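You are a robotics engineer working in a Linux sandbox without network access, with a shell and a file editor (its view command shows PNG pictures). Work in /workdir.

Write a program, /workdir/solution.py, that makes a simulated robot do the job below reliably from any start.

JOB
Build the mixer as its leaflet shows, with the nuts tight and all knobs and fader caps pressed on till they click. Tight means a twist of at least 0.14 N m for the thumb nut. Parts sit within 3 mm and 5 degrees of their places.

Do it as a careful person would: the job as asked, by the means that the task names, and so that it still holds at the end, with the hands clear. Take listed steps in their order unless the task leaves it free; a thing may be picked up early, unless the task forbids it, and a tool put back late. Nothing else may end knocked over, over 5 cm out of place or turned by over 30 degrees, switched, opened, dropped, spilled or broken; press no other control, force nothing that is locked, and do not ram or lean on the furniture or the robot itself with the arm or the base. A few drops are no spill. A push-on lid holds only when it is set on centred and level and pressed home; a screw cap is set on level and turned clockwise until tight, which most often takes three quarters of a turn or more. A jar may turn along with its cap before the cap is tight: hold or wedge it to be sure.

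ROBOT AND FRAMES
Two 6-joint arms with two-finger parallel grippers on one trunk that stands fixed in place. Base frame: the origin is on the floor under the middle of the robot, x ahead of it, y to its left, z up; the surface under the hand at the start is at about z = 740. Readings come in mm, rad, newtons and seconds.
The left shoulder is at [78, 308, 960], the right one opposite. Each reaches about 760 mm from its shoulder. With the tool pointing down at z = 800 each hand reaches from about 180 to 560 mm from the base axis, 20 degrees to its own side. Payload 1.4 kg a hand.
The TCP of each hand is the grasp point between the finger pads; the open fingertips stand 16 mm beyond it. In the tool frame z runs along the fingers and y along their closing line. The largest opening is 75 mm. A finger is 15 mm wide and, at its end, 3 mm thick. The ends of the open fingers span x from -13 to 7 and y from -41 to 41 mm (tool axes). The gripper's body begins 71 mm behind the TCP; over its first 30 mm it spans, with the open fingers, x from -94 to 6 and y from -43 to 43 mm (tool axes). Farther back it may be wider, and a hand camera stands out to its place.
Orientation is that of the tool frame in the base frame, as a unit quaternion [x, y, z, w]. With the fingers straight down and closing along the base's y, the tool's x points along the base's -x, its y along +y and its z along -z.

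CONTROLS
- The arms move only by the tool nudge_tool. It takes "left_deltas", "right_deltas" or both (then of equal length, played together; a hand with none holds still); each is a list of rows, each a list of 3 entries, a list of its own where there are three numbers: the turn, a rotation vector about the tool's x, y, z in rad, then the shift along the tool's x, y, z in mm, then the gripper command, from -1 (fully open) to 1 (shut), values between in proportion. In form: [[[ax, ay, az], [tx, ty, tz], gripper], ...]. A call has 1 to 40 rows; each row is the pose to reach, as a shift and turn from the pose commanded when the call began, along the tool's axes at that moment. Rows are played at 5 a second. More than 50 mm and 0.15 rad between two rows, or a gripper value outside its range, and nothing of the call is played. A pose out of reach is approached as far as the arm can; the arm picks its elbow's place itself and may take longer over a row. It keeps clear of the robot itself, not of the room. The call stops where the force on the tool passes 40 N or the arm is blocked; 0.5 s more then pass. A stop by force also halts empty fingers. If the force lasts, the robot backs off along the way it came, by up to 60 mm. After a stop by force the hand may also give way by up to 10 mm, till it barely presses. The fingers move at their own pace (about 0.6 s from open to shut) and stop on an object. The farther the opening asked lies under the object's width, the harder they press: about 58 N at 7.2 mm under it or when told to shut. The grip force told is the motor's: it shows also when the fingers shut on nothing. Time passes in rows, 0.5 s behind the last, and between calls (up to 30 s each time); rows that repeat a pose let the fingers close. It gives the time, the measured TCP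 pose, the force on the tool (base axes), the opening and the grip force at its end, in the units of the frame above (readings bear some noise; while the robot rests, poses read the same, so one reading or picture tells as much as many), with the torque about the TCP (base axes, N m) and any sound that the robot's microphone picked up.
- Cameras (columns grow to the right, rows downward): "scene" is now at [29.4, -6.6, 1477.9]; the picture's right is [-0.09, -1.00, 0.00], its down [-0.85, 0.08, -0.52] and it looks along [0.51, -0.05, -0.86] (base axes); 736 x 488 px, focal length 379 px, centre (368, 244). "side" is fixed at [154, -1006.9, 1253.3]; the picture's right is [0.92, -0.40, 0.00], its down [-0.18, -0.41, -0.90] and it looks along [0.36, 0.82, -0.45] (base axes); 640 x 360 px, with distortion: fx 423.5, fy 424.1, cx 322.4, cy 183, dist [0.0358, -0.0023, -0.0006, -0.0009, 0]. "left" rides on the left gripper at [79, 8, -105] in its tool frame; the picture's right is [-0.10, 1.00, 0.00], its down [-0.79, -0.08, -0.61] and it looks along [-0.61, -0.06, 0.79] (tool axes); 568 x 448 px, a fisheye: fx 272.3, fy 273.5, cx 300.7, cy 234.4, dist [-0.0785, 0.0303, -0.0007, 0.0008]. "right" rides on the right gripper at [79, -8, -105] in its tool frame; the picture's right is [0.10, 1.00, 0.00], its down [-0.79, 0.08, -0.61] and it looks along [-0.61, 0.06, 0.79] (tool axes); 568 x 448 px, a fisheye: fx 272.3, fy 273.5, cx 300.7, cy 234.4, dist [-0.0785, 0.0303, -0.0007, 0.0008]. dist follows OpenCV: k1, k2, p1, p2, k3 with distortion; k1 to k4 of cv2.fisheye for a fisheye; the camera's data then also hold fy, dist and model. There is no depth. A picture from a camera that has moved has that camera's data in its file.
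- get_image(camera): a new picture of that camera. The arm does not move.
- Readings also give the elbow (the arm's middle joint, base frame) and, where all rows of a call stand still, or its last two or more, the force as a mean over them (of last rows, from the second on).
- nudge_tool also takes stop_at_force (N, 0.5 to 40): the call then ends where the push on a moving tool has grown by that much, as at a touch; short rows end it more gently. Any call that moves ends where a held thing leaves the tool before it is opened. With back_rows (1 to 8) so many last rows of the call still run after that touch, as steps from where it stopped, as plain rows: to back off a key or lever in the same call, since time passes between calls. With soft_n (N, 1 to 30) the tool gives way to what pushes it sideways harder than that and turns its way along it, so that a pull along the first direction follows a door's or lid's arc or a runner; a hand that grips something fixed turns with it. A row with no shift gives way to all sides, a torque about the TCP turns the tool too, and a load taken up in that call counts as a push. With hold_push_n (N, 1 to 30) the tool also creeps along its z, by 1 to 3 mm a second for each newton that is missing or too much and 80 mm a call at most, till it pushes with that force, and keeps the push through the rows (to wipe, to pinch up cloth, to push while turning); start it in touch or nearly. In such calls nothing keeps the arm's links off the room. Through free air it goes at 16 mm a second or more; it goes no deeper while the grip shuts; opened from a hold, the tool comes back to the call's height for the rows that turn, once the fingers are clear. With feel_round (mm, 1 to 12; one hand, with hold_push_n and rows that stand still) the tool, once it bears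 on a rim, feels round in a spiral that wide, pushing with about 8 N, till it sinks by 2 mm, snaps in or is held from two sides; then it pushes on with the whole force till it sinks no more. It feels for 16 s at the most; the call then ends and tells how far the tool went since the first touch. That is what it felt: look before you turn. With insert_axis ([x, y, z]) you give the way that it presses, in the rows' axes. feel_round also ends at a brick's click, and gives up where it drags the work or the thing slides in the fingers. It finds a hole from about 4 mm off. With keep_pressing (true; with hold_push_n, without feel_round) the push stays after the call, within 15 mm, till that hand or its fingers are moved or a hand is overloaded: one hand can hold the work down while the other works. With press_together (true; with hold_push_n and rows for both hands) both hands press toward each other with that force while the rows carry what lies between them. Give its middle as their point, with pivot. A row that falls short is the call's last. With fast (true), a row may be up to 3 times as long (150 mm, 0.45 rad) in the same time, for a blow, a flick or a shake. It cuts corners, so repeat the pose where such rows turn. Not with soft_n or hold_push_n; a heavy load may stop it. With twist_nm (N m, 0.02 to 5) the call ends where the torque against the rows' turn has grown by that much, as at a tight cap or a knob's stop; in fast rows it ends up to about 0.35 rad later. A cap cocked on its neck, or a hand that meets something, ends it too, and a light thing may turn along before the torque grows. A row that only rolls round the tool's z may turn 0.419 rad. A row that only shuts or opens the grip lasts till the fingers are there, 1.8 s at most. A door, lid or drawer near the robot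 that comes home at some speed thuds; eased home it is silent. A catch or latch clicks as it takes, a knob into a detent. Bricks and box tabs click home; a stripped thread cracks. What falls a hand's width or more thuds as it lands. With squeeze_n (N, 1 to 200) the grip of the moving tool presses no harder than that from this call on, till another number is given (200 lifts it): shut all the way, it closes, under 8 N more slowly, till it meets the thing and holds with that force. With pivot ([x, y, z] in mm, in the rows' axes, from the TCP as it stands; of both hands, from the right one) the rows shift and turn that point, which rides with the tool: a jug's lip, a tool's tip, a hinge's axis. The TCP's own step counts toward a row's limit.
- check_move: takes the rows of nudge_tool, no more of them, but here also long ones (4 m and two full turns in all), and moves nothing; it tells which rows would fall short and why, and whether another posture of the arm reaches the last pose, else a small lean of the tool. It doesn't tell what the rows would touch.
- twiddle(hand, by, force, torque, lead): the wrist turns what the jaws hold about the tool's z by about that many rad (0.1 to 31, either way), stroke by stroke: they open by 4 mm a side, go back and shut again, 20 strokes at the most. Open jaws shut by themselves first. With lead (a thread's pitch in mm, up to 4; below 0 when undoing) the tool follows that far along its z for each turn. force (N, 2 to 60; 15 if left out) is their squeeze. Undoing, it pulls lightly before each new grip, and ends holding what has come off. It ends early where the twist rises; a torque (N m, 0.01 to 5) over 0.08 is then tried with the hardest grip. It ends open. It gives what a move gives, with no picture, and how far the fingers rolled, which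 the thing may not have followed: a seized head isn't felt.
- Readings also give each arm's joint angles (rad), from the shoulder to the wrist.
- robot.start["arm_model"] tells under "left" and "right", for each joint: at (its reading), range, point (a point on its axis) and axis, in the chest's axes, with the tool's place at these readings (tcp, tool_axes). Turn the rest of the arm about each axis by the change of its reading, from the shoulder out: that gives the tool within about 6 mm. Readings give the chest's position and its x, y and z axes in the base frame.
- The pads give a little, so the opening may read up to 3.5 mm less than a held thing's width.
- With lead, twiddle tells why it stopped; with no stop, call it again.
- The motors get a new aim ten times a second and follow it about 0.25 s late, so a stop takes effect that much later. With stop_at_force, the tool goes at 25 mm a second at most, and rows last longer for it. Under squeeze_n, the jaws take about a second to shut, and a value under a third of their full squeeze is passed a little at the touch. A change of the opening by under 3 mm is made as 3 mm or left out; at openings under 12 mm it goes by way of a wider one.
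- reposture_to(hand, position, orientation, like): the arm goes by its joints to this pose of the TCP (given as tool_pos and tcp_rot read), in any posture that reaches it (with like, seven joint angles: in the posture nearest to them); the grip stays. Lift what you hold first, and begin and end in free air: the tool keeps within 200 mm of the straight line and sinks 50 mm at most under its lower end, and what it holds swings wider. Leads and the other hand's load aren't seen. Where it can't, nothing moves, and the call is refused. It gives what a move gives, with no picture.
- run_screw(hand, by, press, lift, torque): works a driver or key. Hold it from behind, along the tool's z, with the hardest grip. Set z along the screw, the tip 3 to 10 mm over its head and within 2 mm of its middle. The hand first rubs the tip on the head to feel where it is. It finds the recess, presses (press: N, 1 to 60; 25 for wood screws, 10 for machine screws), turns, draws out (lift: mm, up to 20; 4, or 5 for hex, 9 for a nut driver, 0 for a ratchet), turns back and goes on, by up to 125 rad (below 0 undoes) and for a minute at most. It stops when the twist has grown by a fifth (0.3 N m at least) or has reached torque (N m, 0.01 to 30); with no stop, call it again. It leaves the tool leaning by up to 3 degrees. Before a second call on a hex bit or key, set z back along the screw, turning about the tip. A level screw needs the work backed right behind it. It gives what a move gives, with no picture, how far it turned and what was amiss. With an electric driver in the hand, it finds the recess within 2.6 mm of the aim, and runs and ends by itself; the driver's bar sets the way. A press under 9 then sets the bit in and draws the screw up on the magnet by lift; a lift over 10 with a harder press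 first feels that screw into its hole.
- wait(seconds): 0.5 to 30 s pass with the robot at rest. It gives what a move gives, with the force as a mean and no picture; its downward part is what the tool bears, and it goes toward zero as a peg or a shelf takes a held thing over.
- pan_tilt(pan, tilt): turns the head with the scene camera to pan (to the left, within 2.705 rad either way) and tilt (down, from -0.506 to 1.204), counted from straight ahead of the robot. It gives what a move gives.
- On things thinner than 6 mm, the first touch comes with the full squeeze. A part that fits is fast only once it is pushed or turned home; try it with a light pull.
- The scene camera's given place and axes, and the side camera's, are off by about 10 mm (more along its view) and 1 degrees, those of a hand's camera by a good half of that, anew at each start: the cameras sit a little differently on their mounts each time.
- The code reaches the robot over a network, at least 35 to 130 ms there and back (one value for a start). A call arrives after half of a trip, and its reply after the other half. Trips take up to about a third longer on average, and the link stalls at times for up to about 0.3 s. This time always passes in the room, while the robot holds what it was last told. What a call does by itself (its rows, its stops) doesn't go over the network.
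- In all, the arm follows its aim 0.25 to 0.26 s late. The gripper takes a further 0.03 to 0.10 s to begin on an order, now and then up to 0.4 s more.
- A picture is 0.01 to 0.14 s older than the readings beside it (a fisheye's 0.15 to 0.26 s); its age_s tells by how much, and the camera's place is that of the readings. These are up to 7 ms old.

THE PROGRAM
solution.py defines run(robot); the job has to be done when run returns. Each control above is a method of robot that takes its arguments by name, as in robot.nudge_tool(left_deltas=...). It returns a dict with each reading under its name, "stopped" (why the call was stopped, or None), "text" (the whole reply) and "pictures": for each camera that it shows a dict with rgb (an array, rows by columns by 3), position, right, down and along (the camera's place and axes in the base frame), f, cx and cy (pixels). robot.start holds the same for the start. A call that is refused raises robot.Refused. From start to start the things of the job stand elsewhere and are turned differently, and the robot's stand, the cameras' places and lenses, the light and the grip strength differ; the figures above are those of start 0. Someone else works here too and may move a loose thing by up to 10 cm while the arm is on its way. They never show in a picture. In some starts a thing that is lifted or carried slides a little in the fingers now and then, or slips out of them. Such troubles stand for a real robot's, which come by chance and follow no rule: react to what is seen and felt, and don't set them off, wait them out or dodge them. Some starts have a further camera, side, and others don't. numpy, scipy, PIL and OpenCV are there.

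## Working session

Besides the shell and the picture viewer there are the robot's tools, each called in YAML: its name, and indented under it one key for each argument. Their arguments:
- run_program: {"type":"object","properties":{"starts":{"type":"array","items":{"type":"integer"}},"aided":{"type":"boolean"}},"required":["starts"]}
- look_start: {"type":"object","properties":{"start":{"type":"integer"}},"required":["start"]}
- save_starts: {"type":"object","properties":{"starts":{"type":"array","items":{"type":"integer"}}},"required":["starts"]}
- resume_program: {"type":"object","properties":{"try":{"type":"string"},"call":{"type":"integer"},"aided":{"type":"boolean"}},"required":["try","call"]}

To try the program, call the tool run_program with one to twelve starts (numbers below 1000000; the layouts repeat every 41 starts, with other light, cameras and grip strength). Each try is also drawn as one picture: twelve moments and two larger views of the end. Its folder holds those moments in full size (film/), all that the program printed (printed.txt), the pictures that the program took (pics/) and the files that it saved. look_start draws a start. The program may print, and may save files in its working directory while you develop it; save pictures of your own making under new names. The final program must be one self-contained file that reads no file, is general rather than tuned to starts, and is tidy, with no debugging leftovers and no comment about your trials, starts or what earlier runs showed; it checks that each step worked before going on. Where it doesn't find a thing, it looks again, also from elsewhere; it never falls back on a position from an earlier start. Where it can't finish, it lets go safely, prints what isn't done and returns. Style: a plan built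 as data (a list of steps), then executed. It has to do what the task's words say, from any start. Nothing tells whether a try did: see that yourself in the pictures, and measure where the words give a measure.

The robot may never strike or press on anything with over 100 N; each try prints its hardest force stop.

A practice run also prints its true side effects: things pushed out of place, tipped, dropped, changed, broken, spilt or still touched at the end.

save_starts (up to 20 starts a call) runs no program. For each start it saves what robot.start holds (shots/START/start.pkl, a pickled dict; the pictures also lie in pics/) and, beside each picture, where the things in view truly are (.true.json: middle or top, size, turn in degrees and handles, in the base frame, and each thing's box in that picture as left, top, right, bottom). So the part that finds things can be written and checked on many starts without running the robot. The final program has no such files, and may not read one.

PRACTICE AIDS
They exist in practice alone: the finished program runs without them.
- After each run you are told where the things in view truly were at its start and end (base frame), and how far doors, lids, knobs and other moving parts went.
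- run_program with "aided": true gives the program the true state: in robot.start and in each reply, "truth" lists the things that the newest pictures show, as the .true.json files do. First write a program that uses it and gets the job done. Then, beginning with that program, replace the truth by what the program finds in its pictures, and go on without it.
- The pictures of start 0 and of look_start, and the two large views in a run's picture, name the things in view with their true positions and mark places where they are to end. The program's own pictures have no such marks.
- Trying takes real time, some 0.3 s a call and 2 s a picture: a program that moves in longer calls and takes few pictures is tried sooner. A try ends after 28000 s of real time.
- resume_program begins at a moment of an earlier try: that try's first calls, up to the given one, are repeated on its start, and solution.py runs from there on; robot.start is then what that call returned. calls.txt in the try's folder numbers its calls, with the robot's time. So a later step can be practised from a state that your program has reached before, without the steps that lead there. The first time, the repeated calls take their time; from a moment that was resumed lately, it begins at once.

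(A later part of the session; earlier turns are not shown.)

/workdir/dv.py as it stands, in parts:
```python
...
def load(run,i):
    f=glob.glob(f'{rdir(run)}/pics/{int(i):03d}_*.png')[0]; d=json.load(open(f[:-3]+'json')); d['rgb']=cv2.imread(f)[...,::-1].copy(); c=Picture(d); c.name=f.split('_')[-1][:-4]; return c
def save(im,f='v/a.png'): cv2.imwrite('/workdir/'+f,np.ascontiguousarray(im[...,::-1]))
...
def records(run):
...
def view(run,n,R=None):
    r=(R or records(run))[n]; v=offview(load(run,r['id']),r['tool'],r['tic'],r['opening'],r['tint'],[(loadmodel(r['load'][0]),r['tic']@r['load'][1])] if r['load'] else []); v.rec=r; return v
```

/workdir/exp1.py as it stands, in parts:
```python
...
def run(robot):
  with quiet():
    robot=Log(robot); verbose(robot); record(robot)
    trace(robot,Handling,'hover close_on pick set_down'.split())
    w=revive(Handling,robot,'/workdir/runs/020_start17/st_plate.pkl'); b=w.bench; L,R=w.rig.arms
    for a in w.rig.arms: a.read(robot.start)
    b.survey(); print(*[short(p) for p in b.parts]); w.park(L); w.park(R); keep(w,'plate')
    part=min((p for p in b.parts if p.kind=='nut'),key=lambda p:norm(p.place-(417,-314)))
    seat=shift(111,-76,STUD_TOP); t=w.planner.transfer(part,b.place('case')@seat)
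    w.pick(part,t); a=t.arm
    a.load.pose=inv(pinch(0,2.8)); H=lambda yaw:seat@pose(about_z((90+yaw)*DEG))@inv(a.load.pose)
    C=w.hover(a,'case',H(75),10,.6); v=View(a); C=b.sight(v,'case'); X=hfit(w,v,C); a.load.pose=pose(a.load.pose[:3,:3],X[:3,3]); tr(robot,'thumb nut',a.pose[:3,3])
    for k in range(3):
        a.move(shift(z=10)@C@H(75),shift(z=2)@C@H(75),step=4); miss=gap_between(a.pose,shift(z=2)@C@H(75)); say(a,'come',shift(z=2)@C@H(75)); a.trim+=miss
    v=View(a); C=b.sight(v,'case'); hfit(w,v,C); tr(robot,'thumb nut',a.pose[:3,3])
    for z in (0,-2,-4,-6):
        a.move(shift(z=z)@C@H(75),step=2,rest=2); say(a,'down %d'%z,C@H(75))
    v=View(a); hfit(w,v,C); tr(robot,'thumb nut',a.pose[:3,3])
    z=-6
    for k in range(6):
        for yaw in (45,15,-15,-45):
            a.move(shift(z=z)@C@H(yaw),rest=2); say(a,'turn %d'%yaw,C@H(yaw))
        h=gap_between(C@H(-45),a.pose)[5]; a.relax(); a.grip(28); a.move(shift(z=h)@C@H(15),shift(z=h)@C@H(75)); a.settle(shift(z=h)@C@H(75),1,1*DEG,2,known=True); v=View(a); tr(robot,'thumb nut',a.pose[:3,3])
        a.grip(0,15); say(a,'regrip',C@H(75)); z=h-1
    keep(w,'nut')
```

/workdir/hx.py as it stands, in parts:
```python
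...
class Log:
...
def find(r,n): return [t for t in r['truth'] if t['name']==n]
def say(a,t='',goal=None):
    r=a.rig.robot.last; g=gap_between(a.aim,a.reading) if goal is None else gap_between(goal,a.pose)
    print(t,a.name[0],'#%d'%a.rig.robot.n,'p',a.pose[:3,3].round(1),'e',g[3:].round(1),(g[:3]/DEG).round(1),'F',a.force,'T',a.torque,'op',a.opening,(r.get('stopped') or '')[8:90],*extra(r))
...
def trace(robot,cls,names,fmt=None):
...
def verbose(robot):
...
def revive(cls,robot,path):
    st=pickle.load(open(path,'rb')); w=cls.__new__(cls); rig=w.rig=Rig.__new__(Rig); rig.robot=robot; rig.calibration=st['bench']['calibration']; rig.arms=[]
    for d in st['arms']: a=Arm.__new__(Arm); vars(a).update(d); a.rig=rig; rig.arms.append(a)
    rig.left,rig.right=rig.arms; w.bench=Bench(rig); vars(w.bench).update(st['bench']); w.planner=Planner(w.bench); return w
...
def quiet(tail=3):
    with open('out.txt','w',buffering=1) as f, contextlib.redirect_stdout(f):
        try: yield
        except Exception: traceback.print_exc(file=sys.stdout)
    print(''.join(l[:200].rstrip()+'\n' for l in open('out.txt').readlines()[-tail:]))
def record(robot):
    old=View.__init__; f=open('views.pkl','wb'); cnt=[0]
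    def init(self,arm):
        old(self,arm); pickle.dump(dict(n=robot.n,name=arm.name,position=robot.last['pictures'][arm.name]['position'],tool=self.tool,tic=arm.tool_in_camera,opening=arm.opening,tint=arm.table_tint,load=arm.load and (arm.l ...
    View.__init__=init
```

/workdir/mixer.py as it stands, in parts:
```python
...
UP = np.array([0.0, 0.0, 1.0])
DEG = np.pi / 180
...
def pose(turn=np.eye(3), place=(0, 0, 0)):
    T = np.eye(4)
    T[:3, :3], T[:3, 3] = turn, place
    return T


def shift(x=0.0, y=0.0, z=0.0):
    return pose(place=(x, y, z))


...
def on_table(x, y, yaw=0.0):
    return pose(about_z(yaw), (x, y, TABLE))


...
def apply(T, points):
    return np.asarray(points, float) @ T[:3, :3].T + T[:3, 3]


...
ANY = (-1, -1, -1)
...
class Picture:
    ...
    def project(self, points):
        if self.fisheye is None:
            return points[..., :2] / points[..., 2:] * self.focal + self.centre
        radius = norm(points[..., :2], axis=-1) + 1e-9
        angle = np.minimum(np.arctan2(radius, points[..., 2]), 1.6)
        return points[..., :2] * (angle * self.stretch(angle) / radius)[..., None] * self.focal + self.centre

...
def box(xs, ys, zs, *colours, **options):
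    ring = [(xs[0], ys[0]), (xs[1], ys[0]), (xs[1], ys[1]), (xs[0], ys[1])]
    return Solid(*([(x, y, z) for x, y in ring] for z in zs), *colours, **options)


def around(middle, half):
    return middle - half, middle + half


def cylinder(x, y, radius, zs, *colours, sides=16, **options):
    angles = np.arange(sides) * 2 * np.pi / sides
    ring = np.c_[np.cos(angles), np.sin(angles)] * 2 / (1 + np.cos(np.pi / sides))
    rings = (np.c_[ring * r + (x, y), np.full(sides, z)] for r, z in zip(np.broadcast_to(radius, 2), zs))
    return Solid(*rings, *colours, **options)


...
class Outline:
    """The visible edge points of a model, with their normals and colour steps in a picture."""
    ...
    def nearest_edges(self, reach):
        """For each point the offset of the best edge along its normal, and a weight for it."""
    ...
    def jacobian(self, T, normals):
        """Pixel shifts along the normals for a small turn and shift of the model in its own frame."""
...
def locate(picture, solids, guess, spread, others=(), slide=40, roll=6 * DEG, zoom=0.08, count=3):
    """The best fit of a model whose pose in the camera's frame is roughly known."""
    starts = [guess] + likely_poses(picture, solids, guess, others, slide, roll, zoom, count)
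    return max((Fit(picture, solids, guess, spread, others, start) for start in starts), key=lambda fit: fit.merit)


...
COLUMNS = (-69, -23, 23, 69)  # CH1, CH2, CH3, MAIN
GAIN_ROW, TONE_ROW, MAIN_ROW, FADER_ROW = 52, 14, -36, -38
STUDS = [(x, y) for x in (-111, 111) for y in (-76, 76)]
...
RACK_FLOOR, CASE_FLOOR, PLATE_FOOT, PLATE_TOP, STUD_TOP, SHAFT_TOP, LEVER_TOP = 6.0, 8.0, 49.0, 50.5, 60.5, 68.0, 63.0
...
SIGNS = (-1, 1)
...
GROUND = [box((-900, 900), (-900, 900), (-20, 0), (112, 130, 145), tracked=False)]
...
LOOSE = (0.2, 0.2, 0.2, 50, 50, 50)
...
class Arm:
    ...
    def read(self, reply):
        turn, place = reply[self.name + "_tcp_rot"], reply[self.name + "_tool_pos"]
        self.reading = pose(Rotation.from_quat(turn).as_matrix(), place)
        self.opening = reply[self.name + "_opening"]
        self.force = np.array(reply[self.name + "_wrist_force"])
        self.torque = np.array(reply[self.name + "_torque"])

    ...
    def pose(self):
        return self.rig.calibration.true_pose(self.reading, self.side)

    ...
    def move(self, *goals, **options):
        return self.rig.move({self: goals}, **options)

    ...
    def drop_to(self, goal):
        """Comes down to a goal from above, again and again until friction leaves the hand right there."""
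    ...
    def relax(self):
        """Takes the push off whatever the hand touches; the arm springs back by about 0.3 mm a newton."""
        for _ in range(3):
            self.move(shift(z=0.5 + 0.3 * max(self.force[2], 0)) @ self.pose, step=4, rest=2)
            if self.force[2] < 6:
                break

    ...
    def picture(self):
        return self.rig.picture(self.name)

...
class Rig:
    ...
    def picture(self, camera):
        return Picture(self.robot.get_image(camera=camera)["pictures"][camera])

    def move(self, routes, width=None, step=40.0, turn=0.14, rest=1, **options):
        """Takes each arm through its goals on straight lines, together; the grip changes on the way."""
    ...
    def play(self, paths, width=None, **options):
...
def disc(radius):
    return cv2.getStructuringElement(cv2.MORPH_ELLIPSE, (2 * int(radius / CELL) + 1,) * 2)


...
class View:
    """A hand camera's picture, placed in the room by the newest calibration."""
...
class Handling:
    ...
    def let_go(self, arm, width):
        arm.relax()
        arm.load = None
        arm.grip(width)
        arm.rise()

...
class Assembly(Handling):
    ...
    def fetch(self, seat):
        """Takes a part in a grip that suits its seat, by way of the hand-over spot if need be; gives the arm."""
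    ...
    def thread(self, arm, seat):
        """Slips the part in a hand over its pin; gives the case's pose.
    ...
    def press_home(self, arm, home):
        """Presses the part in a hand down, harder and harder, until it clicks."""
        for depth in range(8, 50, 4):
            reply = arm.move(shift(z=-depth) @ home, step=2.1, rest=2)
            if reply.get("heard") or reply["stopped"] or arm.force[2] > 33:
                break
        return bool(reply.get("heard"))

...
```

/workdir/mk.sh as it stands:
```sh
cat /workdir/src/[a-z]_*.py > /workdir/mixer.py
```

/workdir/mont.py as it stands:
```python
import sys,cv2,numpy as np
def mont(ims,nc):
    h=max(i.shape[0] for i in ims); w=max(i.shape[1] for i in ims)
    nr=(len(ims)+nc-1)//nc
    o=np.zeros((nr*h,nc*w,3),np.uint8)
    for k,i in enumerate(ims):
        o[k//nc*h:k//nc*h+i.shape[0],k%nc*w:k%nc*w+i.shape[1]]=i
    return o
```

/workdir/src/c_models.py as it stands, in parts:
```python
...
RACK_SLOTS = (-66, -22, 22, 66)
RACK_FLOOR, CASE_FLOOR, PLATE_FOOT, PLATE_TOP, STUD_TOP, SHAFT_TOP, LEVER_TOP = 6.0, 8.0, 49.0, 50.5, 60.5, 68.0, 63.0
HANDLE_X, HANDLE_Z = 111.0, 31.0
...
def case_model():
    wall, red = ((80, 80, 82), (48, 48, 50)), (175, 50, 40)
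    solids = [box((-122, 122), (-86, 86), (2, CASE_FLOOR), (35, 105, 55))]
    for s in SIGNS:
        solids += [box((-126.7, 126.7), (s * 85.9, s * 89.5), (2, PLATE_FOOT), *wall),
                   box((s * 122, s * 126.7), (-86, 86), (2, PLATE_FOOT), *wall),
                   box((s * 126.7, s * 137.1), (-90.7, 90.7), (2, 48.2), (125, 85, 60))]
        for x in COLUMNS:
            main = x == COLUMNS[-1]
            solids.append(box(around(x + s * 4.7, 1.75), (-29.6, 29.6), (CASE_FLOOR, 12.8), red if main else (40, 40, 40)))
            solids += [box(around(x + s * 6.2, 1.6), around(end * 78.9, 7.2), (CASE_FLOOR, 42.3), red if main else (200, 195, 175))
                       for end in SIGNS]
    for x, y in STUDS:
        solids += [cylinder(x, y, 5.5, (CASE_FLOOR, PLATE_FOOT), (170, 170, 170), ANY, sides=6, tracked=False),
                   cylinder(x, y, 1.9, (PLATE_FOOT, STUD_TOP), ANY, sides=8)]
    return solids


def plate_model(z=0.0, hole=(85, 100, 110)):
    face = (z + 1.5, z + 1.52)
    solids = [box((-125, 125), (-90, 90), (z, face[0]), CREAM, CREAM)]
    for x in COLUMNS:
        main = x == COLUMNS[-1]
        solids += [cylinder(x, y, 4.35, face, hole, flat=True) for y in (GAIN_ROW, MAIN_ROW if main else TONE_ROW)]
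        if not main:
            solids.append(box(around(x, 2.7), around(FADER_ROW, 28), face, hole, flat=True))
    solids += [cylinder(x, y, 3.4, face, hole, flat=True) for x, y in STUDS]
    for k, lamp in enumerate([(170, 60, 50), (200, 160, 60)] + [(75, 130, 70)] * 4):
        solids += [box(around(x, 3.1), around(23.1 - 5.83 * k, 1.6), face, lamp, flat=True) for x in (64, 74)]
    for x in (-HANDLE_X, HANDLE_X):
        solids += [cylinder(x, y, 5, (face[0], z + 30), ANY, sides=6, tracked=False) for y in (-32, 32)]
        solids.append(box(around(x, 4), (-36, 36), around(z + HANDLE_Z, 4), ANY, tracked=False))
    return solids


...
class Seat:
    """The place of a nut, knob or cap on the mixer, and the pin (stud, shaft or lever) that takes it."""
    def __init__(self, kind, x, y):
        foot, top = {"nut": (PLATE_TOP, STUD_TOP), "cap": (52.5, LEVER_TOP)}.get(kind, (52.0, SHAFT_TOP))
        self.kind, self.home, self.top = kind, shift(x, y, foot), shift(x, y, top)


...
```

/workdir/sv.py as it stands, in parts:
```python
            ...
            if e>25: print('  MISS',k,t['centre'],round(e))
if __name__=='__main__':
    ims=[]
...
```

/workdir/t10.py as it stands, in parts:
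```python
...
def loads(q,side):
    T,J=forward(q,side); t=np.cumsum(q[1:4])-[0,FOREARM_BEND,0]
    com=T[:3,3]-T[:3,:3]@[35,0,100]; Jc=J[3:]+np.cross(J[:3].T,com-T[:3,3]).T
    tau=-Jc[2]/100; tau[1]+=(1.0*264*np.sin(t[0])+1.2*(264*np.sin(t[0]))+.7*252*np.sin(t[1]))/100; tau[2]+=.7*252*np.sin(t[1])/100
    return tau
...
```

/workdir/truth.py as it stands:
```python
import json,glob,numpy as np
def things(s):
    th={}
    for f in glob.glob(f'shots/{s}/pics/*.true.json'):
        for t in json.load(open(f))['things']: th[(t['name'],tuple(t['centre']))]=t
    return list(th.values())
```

View /workdir/start0/pics/000_scene.png

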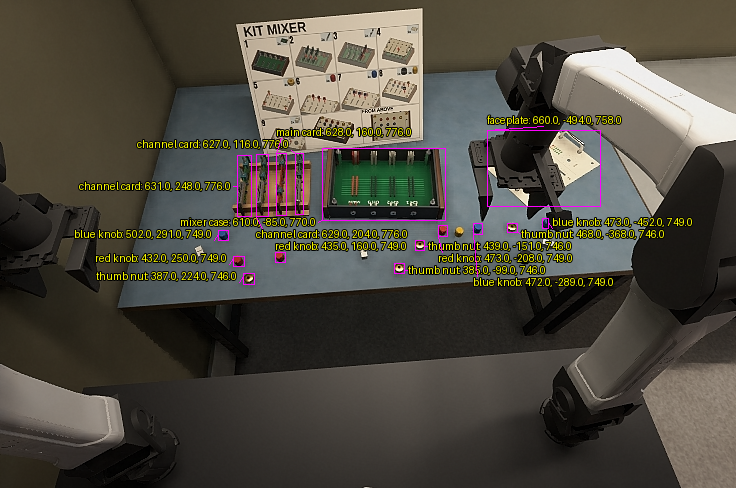

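```bash
cd /workdir; ls runs; cat o.sh; cat dv.py; cat t21.py; ls runs/025_start17; cut -c1-200 runs/025_start17/out.txt | sed -n 30,140p
```

```text
003_start1
004_start1
005_start10
005_start7
006_start12
006_start24
007_start24
008_start24
009_start24
010_start12
011_start12
012_start12
013_start12
014_start12
015_start12
016_start1
016_start10
016_start16
016_start17
016_start2
016_start7
017_start1
017_start10
017_start12
017_start13
017_start17
017_start24
017_start4
017_start7
018_start7
019_start10
019_start17
019_start4
019_start7
020_start10
020_start17
020_start4
020_start7
021_start17
022_start17
023_start17
024_start17
025_start17
#!/bin/sh
# o.sh run [pattern to drop]
grep -v '^  File\|^    [a-z]\+[.( ]*[(=:]\|~~\|\^^\|^Traceback\|^    raise\|^    try\|^    [a-z_.]*(' runs/$1*/out.txt | grep -v "${2:-XXXX}" | cut -c1-${3:-190}
import json,glob,pickle,cv2,numpy as np
import mixer as M
from mixer import *
from mont import mont
from truth import things
np.set_printoptions(precision=2,suppress=True,linewidth=170)
def rdir(run): return sorted(glob.glob(f'/workdir/runs/{run}*'))[0]
def load(run,i):
    f=glob.glob(f'{rdir(run)}/pics/{int(i):03d}_*.png')[0]; d=json.load(open(f[:-3]+'json')); d['rgb']=cv2.imread(f)[...,::-1].copy(); c=Picture(d); c.name=f.split('_')[-1][:-4]; return c
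def save(im,f='v/a.png'): cv2.imwrite('/workdir/'+f,np.ascontiguousarray(im[...,::-1]))
def shot(s): return pickle.load(open(f'/workdir/shots/{s}/start.pkl','rb'))
def draw(pic,fits,k=2,gamma=.75,crop=None):
    im=cv2.resize((255*(pic.rgb/255.)**gamma).astype(np.uint8),None,fx=k,fy=k,interpolation=cv2.INTER_CUBIC); P=[]
    for f in fits:
        o=getattr(f,'outline',f)
        if not hasattr(o,'pixels'): continue
        good=getattr(f,'found',np.ones(len(o),bool)); P.append(o.pixels)
        for p,g in zip(o.pixels,good): cv2.circle(im,tuple(np.round((p+.5)*k-.5).astype(int)),1 if k>2.4 else 0,(0,255,255) if g else (255,0,255),-1)
    if crop is not None and P:
        uv=np.vstack(P); a=np.maximum((uv.min(0)-crop)*k,0).astype(int); b=((uv.max(0)+crop)*k).astype(int); im=im[a[1]:b[1],a[0]:b[0]]
    return np.ascontiguousarray(im[::-1,::-1] if pic.fisheye is not None else im)
class OffView(View):
    tool=property(lambda s:s._tool)
def offview(pic,tool,tic,opening,tint,held=()):
    v=OffView.__new__(OffView); v._tool=tool
    a=type('A',(),{})(); a.picture=lambda:pic; a.reading=tool; a.fingers=lambda:(finger_model(opening),tic); a.carried=lambda:list(held); a.table_tint=tint; a.tool_in_camera=tic; a.opening=opening
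    View.__init__(v,a); return v
def records(run):
    f=open(rdir(run)+'/views.pkl','rb'); out=[]
    while 1:
        try: out.append(pickle.load(f))
        except EOFError: break
    fs=[x for x in sorted(glob.glob(rdir(run)+'/pics/*_[lr]*.png'),key=lambda x:int(x.split('/')[-1].split('_')[0])) if int(x.split('/')[-1].split('_')[0])>0]
    pos=[np.array(json.load(open(x[:-3]+'json'))['position']) for x in fs]; k=0
    for r in out:
        while k<len(fs) and norm(pos[k]-r['position'])>.3: k+=1
        r['id']=int(fs[k].split('/')[-1].split('_')[0]) if k<len(fs) else None; k+=1
    return {r['n']:r for r in out}
def loadmodel(k): return PART_MODELS.get(k) or (plate_model() if k=='plate' else card_model(False))
def view(run,n,R=None):
    r=(R or records(run))[n]; v=offview(load(run,r['id']),r['tool'],r['tic'],r['opening'],r['tint'],[(loadmodel(r['load'][0]),r['tic']@r['load'][1])] if r['load'] else []); v.rec=r; return v
from dv import *
import sys
pins={}
for x in COLUMNS:
    for y in (GAIN_ROW, MAIN_ROW if x==69 else TONE_ROW): pins['s',x,y]=[cylinder(x,y,2.5,(44,SHAFT_TOP),(170,165,160),(125,115,105),sides=10)]
    if x!=69: pins['l',x,FADER_ROW]=[box(around(x,1.2),around(FADER_ROW,4),(44,LEVER_TOP),(150,145,135),(110,105,95))]
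for x,y in STUDS: pins['t',x,y]=[cylinder(x,y,1.9,(44,STUD_TOP),ANY,sides=8)]
res={k:[] for k in pins}; grp={k:[] for k in 'slt'}
for run in sys.argv[1:]:
  R=records(run)
  for n,r in R.items():
    v=view(run,n,R); g=inv(v.camera)@r['things']['case']
    if norm(g[:3,3])>260: continue
    plate=plate_model(PLATE_FOOT,(70,65,55)); f=locate(v.picture,closed_model()+GROUND,g,LOOSE,[v.fingers,*v.held],20)
    if f.quality<.6: continue
    allp=[s for p in pins.values() for s in p]
    f2=Fit(v.picture,plate,f.pose,LOOSE,[v.fingers,*v.held,(allp+closed_model()[:3]+GROUND,f.pose)],reaches=(3,2,2),spacing=2.5)
    oth=[v.fingers,*v.held,(plate+GROUND,f2.pose)]
    for k in grp:
        m=[s for kk,p in pins.items() if kk[0]==k for s in p]; q=Fit(v.picture,m,f2.pose,(1e-4,1e-4,1e-4,3,3,3),oth,reaches=(4,3,2,2),spacing=1.5)
        if q.quality>.5 and len(q.outline)>40: grp[k].append(untwist(inv(f2.pose)@q.pose)[3:])
    for k,m in pins.items():
        if norm(apply(f2.pose,(k[1],k[2],60)))>190: continue
        q=Fit(v.picture,m,f2.pose@shift(z=float(0)),(1e-4,1e-4,1e-4,2,2,2),oth,reaches=(4,3,2,2),spacing=1.5)
        if q.quality>.55 and len(q.outline)>15: res[k].append(untwist(inv(f2.pose)@q.pose)[3:])
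for k,d in {**grp,**res}.items():
    if d: print(k,len(d),np.median(d,0),np.std(d,0))
calls.txt
film
film.png
log.jsonl
out.txt
pics
printed.txt
solution.py
st_knob.pkl
views.pkl
gripped r #36 p [ 377.7 -112.5  813.5] e [ 0.1 -0.3 -0.1] [ 0.1 -0.2 -0.1] F [-0.4  0.3 -0.3] T [-0.01  0.1   0.01] op 18.0 
    #37 stopped in row 17 (right hand): the torque grew by the amount asked; the commanded pose is now the measured one
sq 200 tw 0.50 r #37 p [ 375.6 -110.3  813.4] e [-1.5  2.1 -0.1] [ -0.6  -1.  -39.9] F [ 0.1 -0.8  0.4] T [ 0.19 -0.02  0.1 ] op 17.0 in row 17 (right hand): the torque grew by the amount asked; the c
truth [110.8 -75.9  59. ] yaw 141 tilt 0 z[792.0, 805.0] case [464.0, 6.0] -85
gripped r #40 p [ 377.9 -111.9  814.2] e [0.3 0.3 0.6] [ 0.1 -0.2 -0.7] F [-0.9 -0.1  2.6] T [-0.07 -0.03  0.05] op 17.3 
sq 200 tw 0.80 r #41 p [ 376.  -108.6  814.3] e [-1.1  3.8  0.7] [ -0.1  -1.3 -51.8] F [-0.7 -2.5  1. ] T [0.09 0.03 0.35] op 17.7 
truth [110.8 -75.9  59. ] yaw 139 tilt 0 z[792.0, 805.0] case [464.0, 6.0] -85
gripped r #44 p [ 377.7 -112.4  813.6] e [ 0.1 -0.2 -0.1] [-0.  -0.1 -0.5] F [1.7 0.5 0.1] T [-0.02 -0.05  0.03] op 17.3 
sq 200 tw 2.00 r #45 p [ 374.2 -109.4  813.9] e [-3.   3.   0.3] [ -0.7  -0.4 -51.1] F [-0.6 -1.   0.3] T [-0.05 -0.03  0.4 ] op 17.7 
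truth [110.8 -75.9  59. ] yaw 137 tilt 0 z[792.0, 805.0] case [464.0, 6.0] -85
[53-54] close_on R(op16.0) red -> 
[49-54] pick red(369,-185) T(r,18,w17,tilt16) -> 
[49-54] fetch <mixer.Seat object at 0x7fb63b7825d0> -> R(op16.0)
    see case r #56 q0.73 789  jump [0.8 1.4] res [0.8 2.5 0.7] [ 0.1  0.1 -0.1]
    see case r #59 q0.72 810  jump [0.2 0.9] res [0.2 2.4 0.3] [ 0.2 -0.   0. ]
[54-59] hover R(op16.0) case (23.0,52.0,68.0;0.0) 12 2.00 -> (446.5,12.7,740.3;-84.6)
[59-64] touch R(op16.0) (495.0,-3.7,830.7;37.4) -> -1.92
[65-69] touch R(op16.0) (498.2,-7.2,830.4;37.5) -> -1.37
[69-75] touch R(op16.0) (499.4,-6.4,830.4;37.5) -> -1.98
[75-77] touch R(op16.0) (496.9,-8.1,830.4;37.5) -> -2.43
[77-79] touch R(op16.0) (497.4,-6.2,830.4;37.5) -> -2.22
[79-82] touch R(op16.0) (498.9,-8.3,830.4;37.5) -> -1.75
[82-85] touch R(op16.0) (500.6,-5.5,830.4;37.5) -> -1.69
[85-88] touch R(op16.0) (495.7,-9.0,830.4;37.5) -> -11.05
[54-88] thread R(op16.0) <mixer.Seat object at 0x7fb63b7825d0> -> (446.5,12.7,740.3;-84.6)
threaded r #88 p [496.8  -9.2 819.3] e [ -1.4  -1.9 -11. ] [-0.  -0.2 -0. ] F [-0.9  0.5  0.5] T [-0.05  0.03  0.  ] op 16.0 
[90-93] touch R(op16.0) (499.0,-6.7,830.4;37.5) -> -1.94
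   off [ 0.8  0.6 -0. ] [ 1.6  0.  -1.9] [4.8 3.1 9. ]
[95-98] touch R(op16.0) (497.3,-7.8,830.4;37.5) -> -1.84
   off [-0.8 -0.6  0. ] [-0.1 -0.3 -1.8] [5.  3.2 8.8]
[100-102] touch R(op16.0) (497.6,-6.4,830.4;37.5) -> -2.28
   off [-0.6  0.8  0. ] [-0.4  0.9 -2.3] [1.4 1.3 9.7]
[104-109] touch R(op16.0) (498.7,-8.1,830.4;37.5) -> -2.04
   off [ 0.6 -0.8 -0. ] [ 1.1 -0.5 -2. ] [4.3 2.7 9.2]
[110-112] touch R(op16.0) (498.2,-7.2,830.4;37.5) -> -2.18
press 4 r #113 p [499.9  -5.3 825.2] e [ 1.7  2.  -5.1] [ 0.7 -0.6  0. ] F [ 0.5 -0.4 19.7] T [-0.15  0.2   0.  ] op 16.0 
press 8 r #114 p [503.4  -3.  821.8] e [ 5.2  4.2 -8.5] [ 1.2 -1.5 -0. ] F [-4.6 -2.4 17.6] T [-0.22  0.2  -0.01] op 16.0 
press 12 r #115 p [509.1   0.8 810.6] e [ 11.    8.  -19.8] [ 2.  -2.4  0.1] F [-0.3 -0.7  7.1] T [-0.01  0.08 -0.03] op 16.0 
press 16 r #116 p [509.5   1.2 809.7] e [ 11.4   8.4 -20.7] [ 2.1 -2.6  0.1] F [ 4.1  2.6 12.5] T [-0.14  0.14 -0.03] op 16.0 
press 20 r #117 p [511.3   2.6 806.8] e [ 13.2   9.9 -23.6] [ 2.3 -3.2 -0. ] F [ 1.3  1.1 11. ] T [-0.15  0.12 -0.03] op 16.0 
press 24 r #118 p [511.4   2.6 805.6] e [ 13.2   9.8 -24.8] [ 2.4 -3.1  0.1] F [-2.1 -1.6 15.4] T [-0.13  0.11  0.03] op 16.0 
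press 28 r #119 p [511.2   2.7 804.6] e [ 13.    9.9 -25.8] [ 2.4 -3.1  0.1] F [ 0.5  0.6 20.5] T [-0.22  0.23 -0.03] op 16.0 
press 32 r #120 p [510.3   2.3 802.6] e [ 12.1   9.6 -27.8] [ 2.3 -3.   0.1] F [-2.4 -0.3 24.3] T [-0.29  0.17  0.  ] op 16.0 
press 36 r #121 p [509.5   2.  801.2] e [ 11.3   9.2 -29.1] [ 2.2 -2.9  0.1] F [-2.  -0.9 27.7] T [-0.31  0.23 -0.04] op 16.0 
press 40 r #122 p [509.    0.9 797.5] e [ 10.8   8.1 -32.8] [ 2.1 -2.7  0.1] F [-5.1 -3.1 27.5] T [-0.29  0.19  0.  ] op 16.0 
press 44 r #123 p [508.    0.7 795.2] e [  9.8   7.9 -35.2] [ 2.  -2.5  0.1] F [-2.1 -2.2 30.3] T [-0.32  0.23 -0.01] op 16.0 
press 48 r #124 p [508.3   0.4 794.1] e [ 10.1   7.6 -36.3] [ 1.9 -2.5  0.1] F [-3.6 -1.8 34.7] T [-0.35  0.22  0.  ] op 16.0 
relaxed r #125 p [512.8   3.  808.6] e [ 14.7  10.2 -21.7] [ 2.4 -3.4 -0. ] F [3.6 2.4 5.2] T [-0.13  0.02 -0.03] op 16.0 
truth [11.8 66.2 61. ] yaw 119 tilt 87 z[789.0, 813.0] case [464.0, 6.0] -85
[136-137] close_on R(op12.2) cap -> 
[130-137] pick cap(370,-261) T(r,1,w13,tilt0) -> 
[130-137] fetch <mixer.Seat object at 0x7fb63b782710> -> R(op12.2)
    see case r #139 q0.73 770  jump [-0.1 -0.1] res [ 0.3 -0.   0.1] [ 0.1 -0.2 -0.1]
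    see case r #143 q0.71 762  jump [-0.1 -0. ] res [0.2 0.5 0.8] [ 0.2 -0.3 -0.1]
[137-143] hover R(op12.2) case (23.0,-38.0,63.0;0.0) 12 2.00 -> (446.3,10.6,740.8;-85.0)
[143-148] touch R(op12.2) (412.6,-11.3,823.1;-66.2) -> -2.62
[149-154] touch R(op12.2) (413.2,-15.7,822.7;-69.6) -> -9.77
[137-154] thread R(op12.2) <mixer.Seat object at 0x7fb63b782710> -> (446.3,10.6,740.8;-85.0)
threaded r #154 p [412.8 -16.2 813. ] e [-0.4 -0.5 -9.8] [ 0.  -0.1 -0. ] F [5.9 4.2 6.3] T [-0.06  0.05  0.03] op 12.2 
[156-161] touch R(op12.2) (414.2,-15.6,822.7;-69.6) -> -2.28
   off [ 1.   0.1 -0. ] [ 0.6  0.4 -2.3] [ 4.3  1.7 10.2]
[163-165] touch R(op12.2) (412.2,-15.7,822.7;-69.6) -> -2.26
   off [-1.  -0.1  0. ] [-2.9 -0.6 -2.3] [ 4.6  2.5 10.4]
[167-170] touch R(op12.2) (413.1,-14.7,822.7;-69.6) -> -2.30
   off [-0.1  1.  -0. ] [ 0.   0.7 -2.3] [-4.3 -2.7  8.3]
[172-175] touch R(op12.2) (413.3,-16.7,822.7;-69.6) -> -1.97
   off [ 0.1 -1.   0. ] [ 0.7  0.1 -2. ] [5.5 3.2 9.4]
[176-179] touch R(op12.2) (413.2,-15.7,822.7;-69.6) -> -2.12
press 4 r #180 p [412.4 -15.6 819.2] e [-0.8  0.1 -3.5] [ 0.   0.1 -0. ] F [ 0.  -0.7 14.2] T [-0.11  0.12  0.02] op 12.2 
    #181  heard: snap
press 8 r #181 p [411.8 -15.3 811.2] e [ -1.5   0.3 -11.5] [-0.   0.6 -0.1] F [3.  2.6 9.7] T [-0.05  0.03  0.  ] op 12.2  heard: snap
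relaxed r #182 p [412.  -15.4 814.8] e [-1.2  0.2 -8. ] [ 0.1  0.5 -0.1] F [-4.7 -2.8 -1.1] T [ 0.07 -0.01 -0.01] op 12.2 
[193-194] close_on L(op16.3) blue -> 
[187-194] pick blue(399,324) T(l,5,w17,tilt0) -> 
[187-194] fetch <mixer.Seat object at 0x7fb63b4c95b0> -> L(op16.3)
    see case l #196 q0.73 635  jump [ 0.8 -1.3] res [ 1.1 -1.8  2.2] [0.1 0.1 0. ]
    see case l #198 q0.72 628  jump [ 0.5 -1. ] res [ 0.7 -1.6  1.7] [0.1 0.2 0. ]
[194-198] hover L(op16.3) case (-23.0,14.0,68.0;0.0) 12 2.00 -> (448.0,6.3,741.7;-84.9)
[198-203] touch L(op16.3) (459.1,34.9,830.8;-59.7) -> -3.23
[204-206] touch L(op16.3) (462.7,31.6,828.9;-47.6) -> -1.75
[206-210] touch L(op16.3) (463.9,32.5,828.9;-47.6) -> -1.60
[210-217] touch L(op16.3) (461.5,30.8,828.9;-47.6) -> -11.00
[194-217] thread L(op16.3) <mixer.Seat object at 0x7fb63b4c95b0> -> (448.0,6.3,741.7;-84.9)
threaded l #217 p [461.1  31.  817.9] e [ -1.6  -0.6 -11. ] [ 0.1 -0.  -0. ] F [-3.1  2.2  0.2] T [0.02 0.   0.03] op 16.3 
press 4 l #218 p [461.   30.7 815.1] e [ -1.7  -0.9 -13.8] [-0.3  0.2  0.1] F [ 3.4 -2.   8.1] T [0.1  0.01 0.03] op 16.3 
press 8 l #219 p [460.4  30.2 814.1] e [ -2.3  -1.4 -14.8] [-0.7  0.5 -0. ] F [ 1.1  0.1 10.2] T [0.16 0.08 0.  ] op 16.3 
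    #220  heard: snap
press 12 l #220 p [459.7  30.4 812.4] e [ -3.   -1.2 -16.5] [-0.9  0.6  0. ] F [-2.5  2.3 13. ] T [0.2  0.04 0.  ] op 16.3  heard: snap
relaxed l #221 p [460.1  30.2 816.5] e [ -2.6  -1.4 -12.4] [-1.1  0.4  0. ] F [-1.9  1.1 -1.5] T [-0.04 -0.02 -0.01] op 16.3 
truth [-22.9  14.   63. ] yaw 149 tilt 0 z[794.0, 812.0] case [464.0, 6.0] -85
[231-232] close_on R(op27.2) black -> 
[226-232] pick black(422,-235) T(r,0,w28,tilt0) -> 
[226-232] fetch <mixer.Seat object at 0x7fb63b4c9220> -> R(op27.2)
    see case r #234 q0.80 790  jump [-0.1  0.1] res [-1.7 -0.9  0.7] [-0.5  0.6  0. ]
    see case r #236 q0.77 759  jump [-0.2  0.2] res [-1.5 -0.2  0.8] [-0.2  0.5  0. ]
[232-236] hover R(op27.2) case (69.0,-36.0,68.0;0.0) 12 2.00 -> (445.6,7.9,740.8;-84.9)
[236-238] touch R(op27.2) (414.7,-59.4,830.4;41.9) -> -3.28
[239-244] touch R(op27.2) (418.4,-62.3,828.5;58.8) -> -2.07
[244-246] touch R(op27.2) (419.7,-61.4,828.5;58.8) -> -1.85
[246-249] touch R(op27.2) (417.2,-63.1,828.5;58.8) -> -12.16
[232-249] thread R(op27.2) <mixer.Seat object at 0x7fb63b4c9220> -> (445.6,7.9,740.8;-84.9)
threaded r #249 p [417.4 -63.  816.3] e [ -1.   -0.7 -12.2] [ 0.1  0.1 -0.1] F [0.2 0.4 1.6] T [-0.03  0.05 -0.02] op 27.2 
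press 4 r #250 p [417.2 -63.4 814.3] e [ -1.2  -1.1 -14.2] [ 0.1  0.2 -0.1] F [-3.3 -1.8  7.5] T [-0.01 -0.02 -0.04] op 27.2 
press 8 r #251 p [416.9 -63.5 813.3] e [ -1.6  -1.2 -15.2] [ 0.   0.4 -0.1] F [ 2.6  1.6 14.4] T [-0.04 -0.01  0.  ] op 27.2 
    #252  heard: snap
press 12 r #252 p [416.6 -64.  811.7] e [ -1.8  -1.8 -16.8] [ 0.1 -0.  -0.1] F [ 3.1  1.8 19.3] T [-0.06  0.09 -0.02] op 27.2  heard: snap
relaxed r #253 p [417.  -64.3 815.9] e [ -1.5  -2.  -12.6] [ 0.2 -0.2 -0.1] F [3.4 3.1 0.2] T [-0.03 -0.02  0.  ] op 27.2 
KEEP knob 258
```

```bash
cd /workdir; cat > t22.py <<'E'
from dv import *
R=records('025'); print(list(R))
ims=[]
for n in (59,65,143,149,198,204,236,239):
    v=view('025',n,R); c=v.picture.project(apply(v.rec['tic'],(0,0,22)))
    x,y=c.astype(int); im=v.picture.rgb[y-55:y+35,x-45:x+45][::-1,::-1]
    ims.append(cv2.resize((255*(im/255.)**.75).astype(np.uint8),None,fx=4,fy=4,interpolation=cv2.INTER_CUBIC))
save(np.vstack([np.hstack(ims[::2]),np.hstack(ims[1::2])]))
E
python3 t22.py
```

```text
[1, 49, 51, 56, 59, 65, 126, 130, 132, 139, 143, 149, 183, 187, 190, 196, 198, 204, 222, 226, 229, 234, 236, 239, 254, 258]
```

View /workdir/v/a.png

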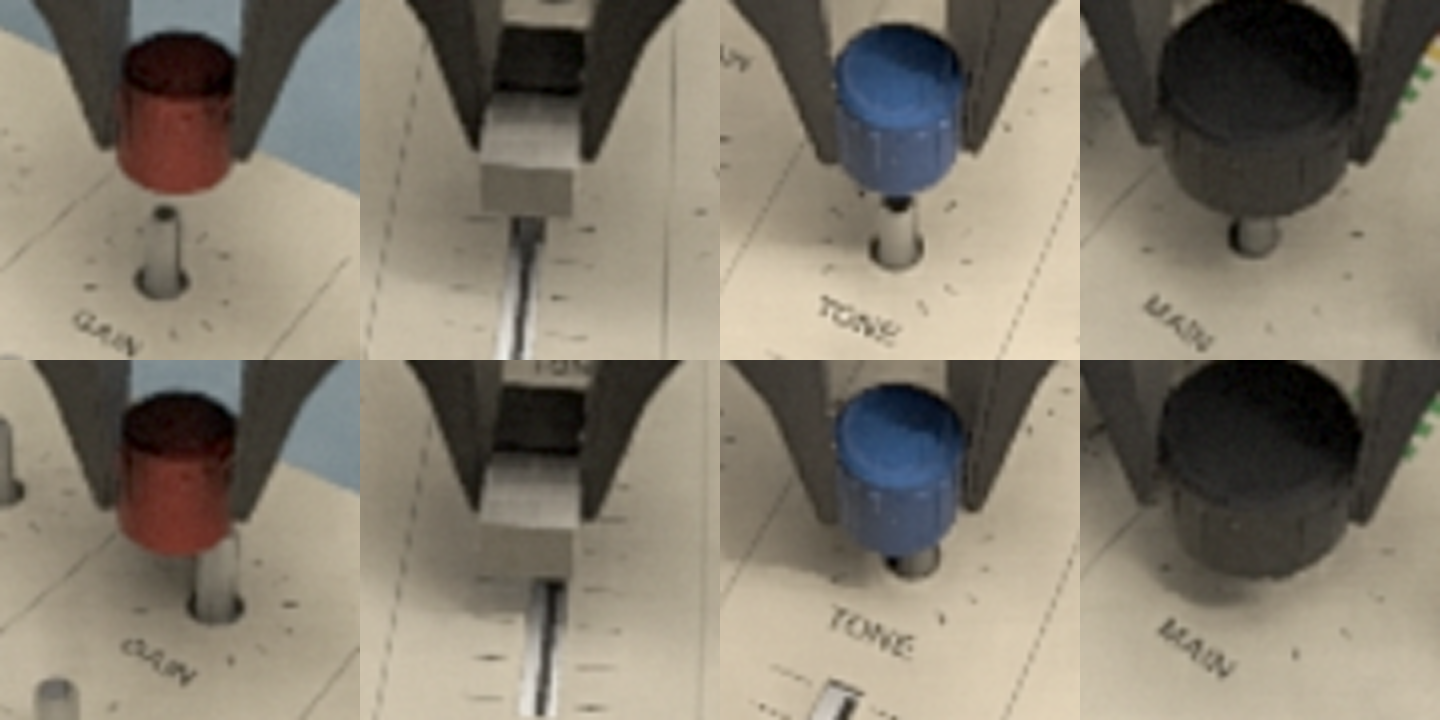

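```bash
cd /workdir; cat > t23.py <<'E'
from dv import *
import sys
from multiprocessing import Pool
def groups():
    g={}
    g['wall']=[box((-126.7,126.7),(-89.5,89.5),(2,50),(48,48,50),(48,48,50))]
    g['cheek']=[box((s*126.7,s*137.1),(-90.7,90.7),(2,49),(125,85,60)) for s in SIGNS]
    g['stud']=[cylinder(x,y,1.9,(44,STUD_TOP),ANY,sides=8) for x,y in STUDS]
    g['shaft']=[cylinder(x,y,2.8,(44,SHAFT_TOP),ANY,sides=10) for x in COLUMNS for y in (GAIN_ROW, MAIN_ROW if x==69 else TONE_ROW)]
    g['lever']=[box(around(x,1.2),around(FADER_ROW,4),(44,LEVER_TOP),ANY) for x in COLUMNS[:3]]
    p=plate_model(50.5,(70,65,55)); g['rim']=p[:1]; g['marks']=p[1:]
    return g
G=groups(); names=list(G); allm=[s for n in names for s in G[n]]; own=np.array([k for k,n in enumerate(names) for s in G[n]])
def one(a):
    run,n=a; R=records(run); r=R[n]; v=view(run,n,R); g=inv(v.camera)@r['things']['case']
    if norm(g[:3,3])>330: return
    f=locate(v.picture,allm+GROUND,g,LOOSE,[v.fingers,*v.held],20)
    if f.quality<.55: return
    o=Outline(v.picture,allm+GROUND,f.pose,[v.fingers,*v.held],2.0); off,w=o.nearest_edges(3); A=o.jacobian(f.pose,o.normals)
    return A,off,w,own[o.owner],o.points
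if __name__=='__main__':
    jobs=[(run,n) for run in sys.argv[1:] for n in records(run)]
    res=[r for r in Pool(8).map(one,jobs) if r]; print(len(res))
    nv=len(res); ng=len(names); rows=[];b=[];W=[]
    for i,(A,off,w,g,P) in enumerate(res):
        M_=np.zeros((len(A),6*nv+4*ng)); M_[:,6*i:6*i+6]=A
        for k in range(ng): M_[g==k,6*nv+4*k:6*nv+4*k+4]=A[g==k][:,[3,4,5,2]]*[1,1,1,.01]
        rows.append(M_); b.append(off); W.append(w)
    A=np.vstack(rows); b=np.concatenate(b); W=np.concatenate(W); prior=np.r_[np.full(6*nv,1e-6),np.full(4*ng,.1)]; k=names.index('marks'); prior[6*nv+4*k:6*nv+4*k+4]=1e6
    x=np.zeros(A.shape[1])
    for lim in (4,3,2,1.5,1.3,1.3,1.3):
        w=W*np.clip(1-((b-A@x)/lim)**2,0,1)**2; x=np.linalg.solve(A.T@(A*w[:,None])+np.diag(prior),A.T@(w*b))
    g=np.concatenate([r[3] for r in res])
    for k,n in enumerate(names): print(n,x[6*nv+4*k:6*nv+4*k+4],(g==k).sum(),(abs(b-A@x)<1)[(g==k)&(W>0)].mean().round(2),(W>0)[g==k].mean().round(2))
E
time python3 t23.py 025 024 023 022; python3 - <<'E'
import json
for l in open('/workdir/runs/025_start17/log.jsonl'): pass
for t in json.loads(l)['r']['truth']: print({k:v for k,v in t.items() if k!='box'})
E
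```

```text
94
wall [ 0.84 -0.65  1.02 -0.07] 11517 0.73 0.82
cheek [ 0.29 -0.48 -0.59  0.18] 13849 0.77 0.75
stud [ 0.82  0.14 -0.52 -0.13] 3180 0.54 0.79
shaft [-0.06  0.05 -1.36 -0.08] 9956 0.79 0.96
lever [-0.16 -0.12 -0.69 -0.34] 4782 0.85 0.87
rim [-0.03 -0.08  0.41 -0.09] 16363 0.95 0.98
marks [-0.  0.  0.  0.] 28641 0.95 0.94
{'name': 'mixer case', 'centre': [464.0, 6.0, 770.0], 'size': [276.0, 184.0, 61.0], 'yaw': -85.0, 'tilt': 0, 'foot_top_z': [740.0, 800.0]}
{'name': 'channel card', 'centre': [458.0, 75.0, 778.0], 'size': [12.0, 160.0, 60.0], 'yaw': -85.0, 'tilt': 0, 'foot_top_z': [748.0, 808.0]}
{'name': 'channel card', 'centre': [466.0, -17.0, 778.0], 'size': [12.0, 160.0, 60.0], 'yaw': -85.0, 'tilt': 0, 'foot_top_z': [748.0, 808.0]}
{'name': 'channel card', 'centre': [462.0, 29.0, 778.0], 'size': [12.0, 160.0, 60.0], 'yaw': -85.0, 'tilt': 0, 'foot_top_z': [748.0, 808.0]}
{'name': 'main card', 'centre': [470.0, -63.0, 778.0], 'size': [12.0, 160.0, 60.0], 'yaw': -85.0, 'tilt': 0, 'foot_top_z': [748.0, 808.0]}
{'name': 'faceplate', 'centre': [464.0, 7.0, 808.0], 'size': [250.0, 180.0, 35.0], 'yaw': -85.0, 'tilt': 0, 'foot_top_z': [790.0, 826.0]}
{'name': 'thumb nut', 'centre': [389.0, 369.0, 746.0], 'size': [19.0, 19.0, 13.0], 'yaw': -126.0, 'tilt': 0, 'foot_top_z': [740.0, 753.0]}
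{'name': 'thumb nut', 'centre': [570.0, 433.0, 746.0], 'size': [19.0, 19.0, 13.0], 'yaw': -171.0, 'tilt': 0, 'foot_top_z': [740.0, 753.0]}
{'name': 'thumb nut', 'centre': [398.0, -111.0, 799.0], 'size': [19.0, 19.0, 13.0], 'yaw': 137.0, 'tilt': 0, 'foot_top_z': [792.0, 805.0]}
{'name': 'thumb nut', 'centre': [460.0, -378.0, 746.0], 'size': [19.0, 19.0, 13.0], 'yaw': 3.0, 'tilt': 0, 'foot_top_z': [740.0, 753.0]}
{'name': 'red knob', 'centre': [627.0, 451.0, 749.0], 'size': [17.0, 17.0, 18.0], 'yaw': -26.0, 'tilt': 0, 'foot_top_z': [740.0, 758.0]}
{'name': 'red knob', 'centre': [388.0, 276.0, 749.0], 'size': [17.0, 17.0, 18.0], 'yaw': 150.0, 'tilt': 0, 'foot_top_z': [740.0, 758.0]}
{'name': 'red knob', 'centre': [531.0, 0.0, 801.0], 'size': [17.0, 17.0, 18.0], 'yaw': 119.0, 'tilt': 87, 'foot_top_z': [789.0, 813.0]}
{'name': 'blue knob', 'centre': [476.0, 30.0, 803.0], 'size': [17.0, 17.0, 18.0], 'yaw': 149.0, 'tilt': 0, 'foot_top_z': [794.0, 812.0]}
{'name': 'blue knob', 'centre': [645.0, -167.0, 749.0], 'size': [17.0, 17.0, 18.0], 'yaw': -52.0, 'tilt': 0, 'foot_top_z': [740.0, 758.0]}
{'name': 'blue knob', 'centre': [479.0, -190.0, 749.0], 'size': [17.0, 17.0, 18.0], 'yaw': 173.0, 'tilt': 0, 'foot_top_z': [740.0, 758.0]}
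real	0m22.491s
user	0m39.637s
sys	0m2.643s
```

```bash
cd /workdir; python3 - <<'E'
import re
p='src/c_models.py'; s=open(p).read()
s=s.replace("6.0, 8.0, 49.0, 50.5, 60.5, 68.0, 63.0","6.0, 8.0, 50.0, 52.0, 60.5, 68.0, 63.0")
s=s.replace("face = (z + 1.5, z + 1.52)","face = (z + 2, z + 2.02)")
s=s.replace('''        foot, top = {"nut": (PLATE_TOP, STUD_TOP), "cap": (52.5, LEVER_TOP)}.get(kind, (52.0, SHAFT_TOP))
        self.kind, self.home, self.top = kind, shift(x, y, foot), shift(x, y, top)''','''        self.kind, self.home = kind, shift(x, y, PLATE_TOP if kind == "nut" else PLATE_TOP + 2)
        self.top = shift(x, y, {"nut": STUD_TOP, "cap": LEVER_TOP}.get(kind, SHAFT_TOP))''')
s=s.replace("(2, 48.2)","(2, 48.4)")
open(p,'w').write(s)
E
sh mk.sh
cat > solution.py <<'E'
import sys; sys.path.insert(0,'/workdir')
from hx import *
def tr(robot,name,p):
    ts=find(robot.last,name); t=min(ts,key=lambda t:norm(np.subtract(t['centre'][:2],p[:2]))); c=find(robot.last,'mixer case')[0]
    return 'truth %s yaw %d tilt %d z%s case %s %d'%(apply(inv(on_table(*c['centre'][:2],c['yaw']*DEG)),t['centre']).round(1),t['yaw'],t['tilt'],t['foot_top_z'],c['centre'][:2],c['yaw'])
def run(robot):
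  with quiet():
    robot=Log(robot); verbose(robot); record(robot)
    trace(robot,Handling,'hover close_on pick set_down'.split()); trace(robot,Assembly,'touch thread press_home fetch'.split())
    w=revive(Assembly,robot,'/workdir/runs/024_start17/st_tight.pkl'); b=w.bench; L,R=w.rig.arms; a=R
    for x in w.rig.arms: x.read(robot.start)
    b.low=cv2.morphologyEx(b.low.astype(np.uint8),cv2.MORPH_CLOSE,disc(10))>0
    b.fitted=[Seat('nut',111,-76)]
    for seat in (Seat('nut',-111,-76),Seat('red',23,52),Seat('blue',-23,14),Seat('cap',23,-38)):
        a=w.fetch(seat); C=w.thread(a,seat); G=C@seat.top@inv(a.load.pose); say(a,'threaded',G); ac=G[:3,1]; ah=np.cross(ac,UP)
        G[:2,3]=a.pose[:2,3]
        for d,push in ((2*ah,3),(-2.5*ac,3),(-3*ah,6)):
            a.relax(); a.move(shift(z=14)@a.pose,step=4); a.drop_to(shift(z=1.5)@shift(*d)@G); say(a,'over %s'%d.round(1),G)
            r=w.rig.play({a:[a.aim]*3},hold_push_n=push,feel_round=4,insert_axis=(-a.aim[2,:3]).tolist()); a.aim=a.reading
            say(a,'felt t%.0f'%r['time'],G); print(r['text'][:0],[l for l in r['text'].split('\n') if not l.startswith(('left','right','chest','head'))])
            if r.get('heard'): break
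        View(a)
        if not r.get('heard'):
            a.relax(); a.move(shift(z=14)@a.pose,step=4); C=w.thread(a,seat)
            if seat.kind!='nut': w.press_home(a,C@seat.home@inv(a.load.pose))
        w.let_go(a,a.opening+12); b.fitted.append(seat); View(a)
        if seat.kind in('red','blue'): print(tr(robot,seat.kind+' knob',a.pose[:3,3]))
        if seat.kind=='nut': print(tr(robot,'thumb nut',a.pose[:3,3]))
E
```

```text
(no output)
```

resume_program:
  try: "024_start17"
  call: 400
  aided: true

```text
start 17: the program ran to its end; ended at 649 s after 1 calls; force stops 0; side effects: none; picture: runs/026_start17/film.png
truly, at the start (base frame, mm): mixer case middle [559.0, 60.0, 770.0], turned -91.0 degrees; channel card middle [546.0, 378.0, 776.0], turned -92.0 degrees; channel card middle [542.0, 246.0, 776.0], turned -92.0 degrees; channel card middle [544.0, 334.0, 776.0], turned -92.0 degrees; main card middle [543.0, 290.0, 776.0], turned -92.0 degrees; faceplate middle [632.0, -354.0, 758.0], turned -172.0 degrees; thumb nut middle [389.0, 369.0, 746.0], turned -126.0 degrees; thumb nut middle [570.0, 433.0, 746.0], turned -171.0 degrees; thumb nut middle [417.0, -314.0, 746.0], turned 88.0 degrees; thumb nut middle [460.0, -378.0, 746.0], turned 3.0 degrees; red knob middle [627.0, 451.0, 749.0], turned -26.0 degrees; red knob middle [423.0, 148.0, 749.0], turned 76.0 degrees; red knob middle [421.0, -84.0, 749.0], turned 105.0 degrees; blue knob middle [425.0, 84.0, 749.0], turned 39.0 degrees; blue knob middle [645.0, -167.0, 749.0], turned -52.0 degrees; blue knob middle [384.0, -98.0, 749.0], turned -172.0 degrees
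truly, at the end (base frame, mm): mixer case middle [464.0, 6.0, 770.0], turned -85.0 degrees; channel card middle [458.0, 75.0, 778.0], turned -85.0 degrees; channel card middle [466.0, -17.0, 778.0], turned -85.0 degrees; channel card middle [462.0, 29.0, 778.0], turned -85.0 degrees; main card middle [470.0, -63.0, 778.0], turned -85.0 degrees; faceplate middle [464.0, 7.0, 808.0], turned -85.0 degrees; thumb nut middle [389.0, 369.0, 746.0], turned -126.0 degrees; thumb nut middle [570.0, 433.0, 746.0], turned -171.0 degrees; thumb nut middle [398.0, -111.0, 799.0], turned 168.0 degrees; thumb nut middle [460.0, -378.0, 746.0], turned 3.0 degrees; red knob middle [627.0, 451.0, 749.0], turned -26.0 degrees; red knob middle [388.0, 276.0, 749.0], turned 150.0 degrees; red knob middle [391.0, -187.0, 749.0], turned 45.0 degrees; blue knob middle [417.0, 320.0, 749.0], turned 114.0 degrees; blue knob middle [645.0, -167.0, 749.0], turned -52.0 degrees; blue knob middle [479.0, -190.0, 749.0], turned 173.0 degrees
  File "/workdir/mixer.py", line 700, in follow
    raise Trouble(f"the {self.name} arm was stopped on its way")
mixer.Trouble: the right arm was stopped on its way
```

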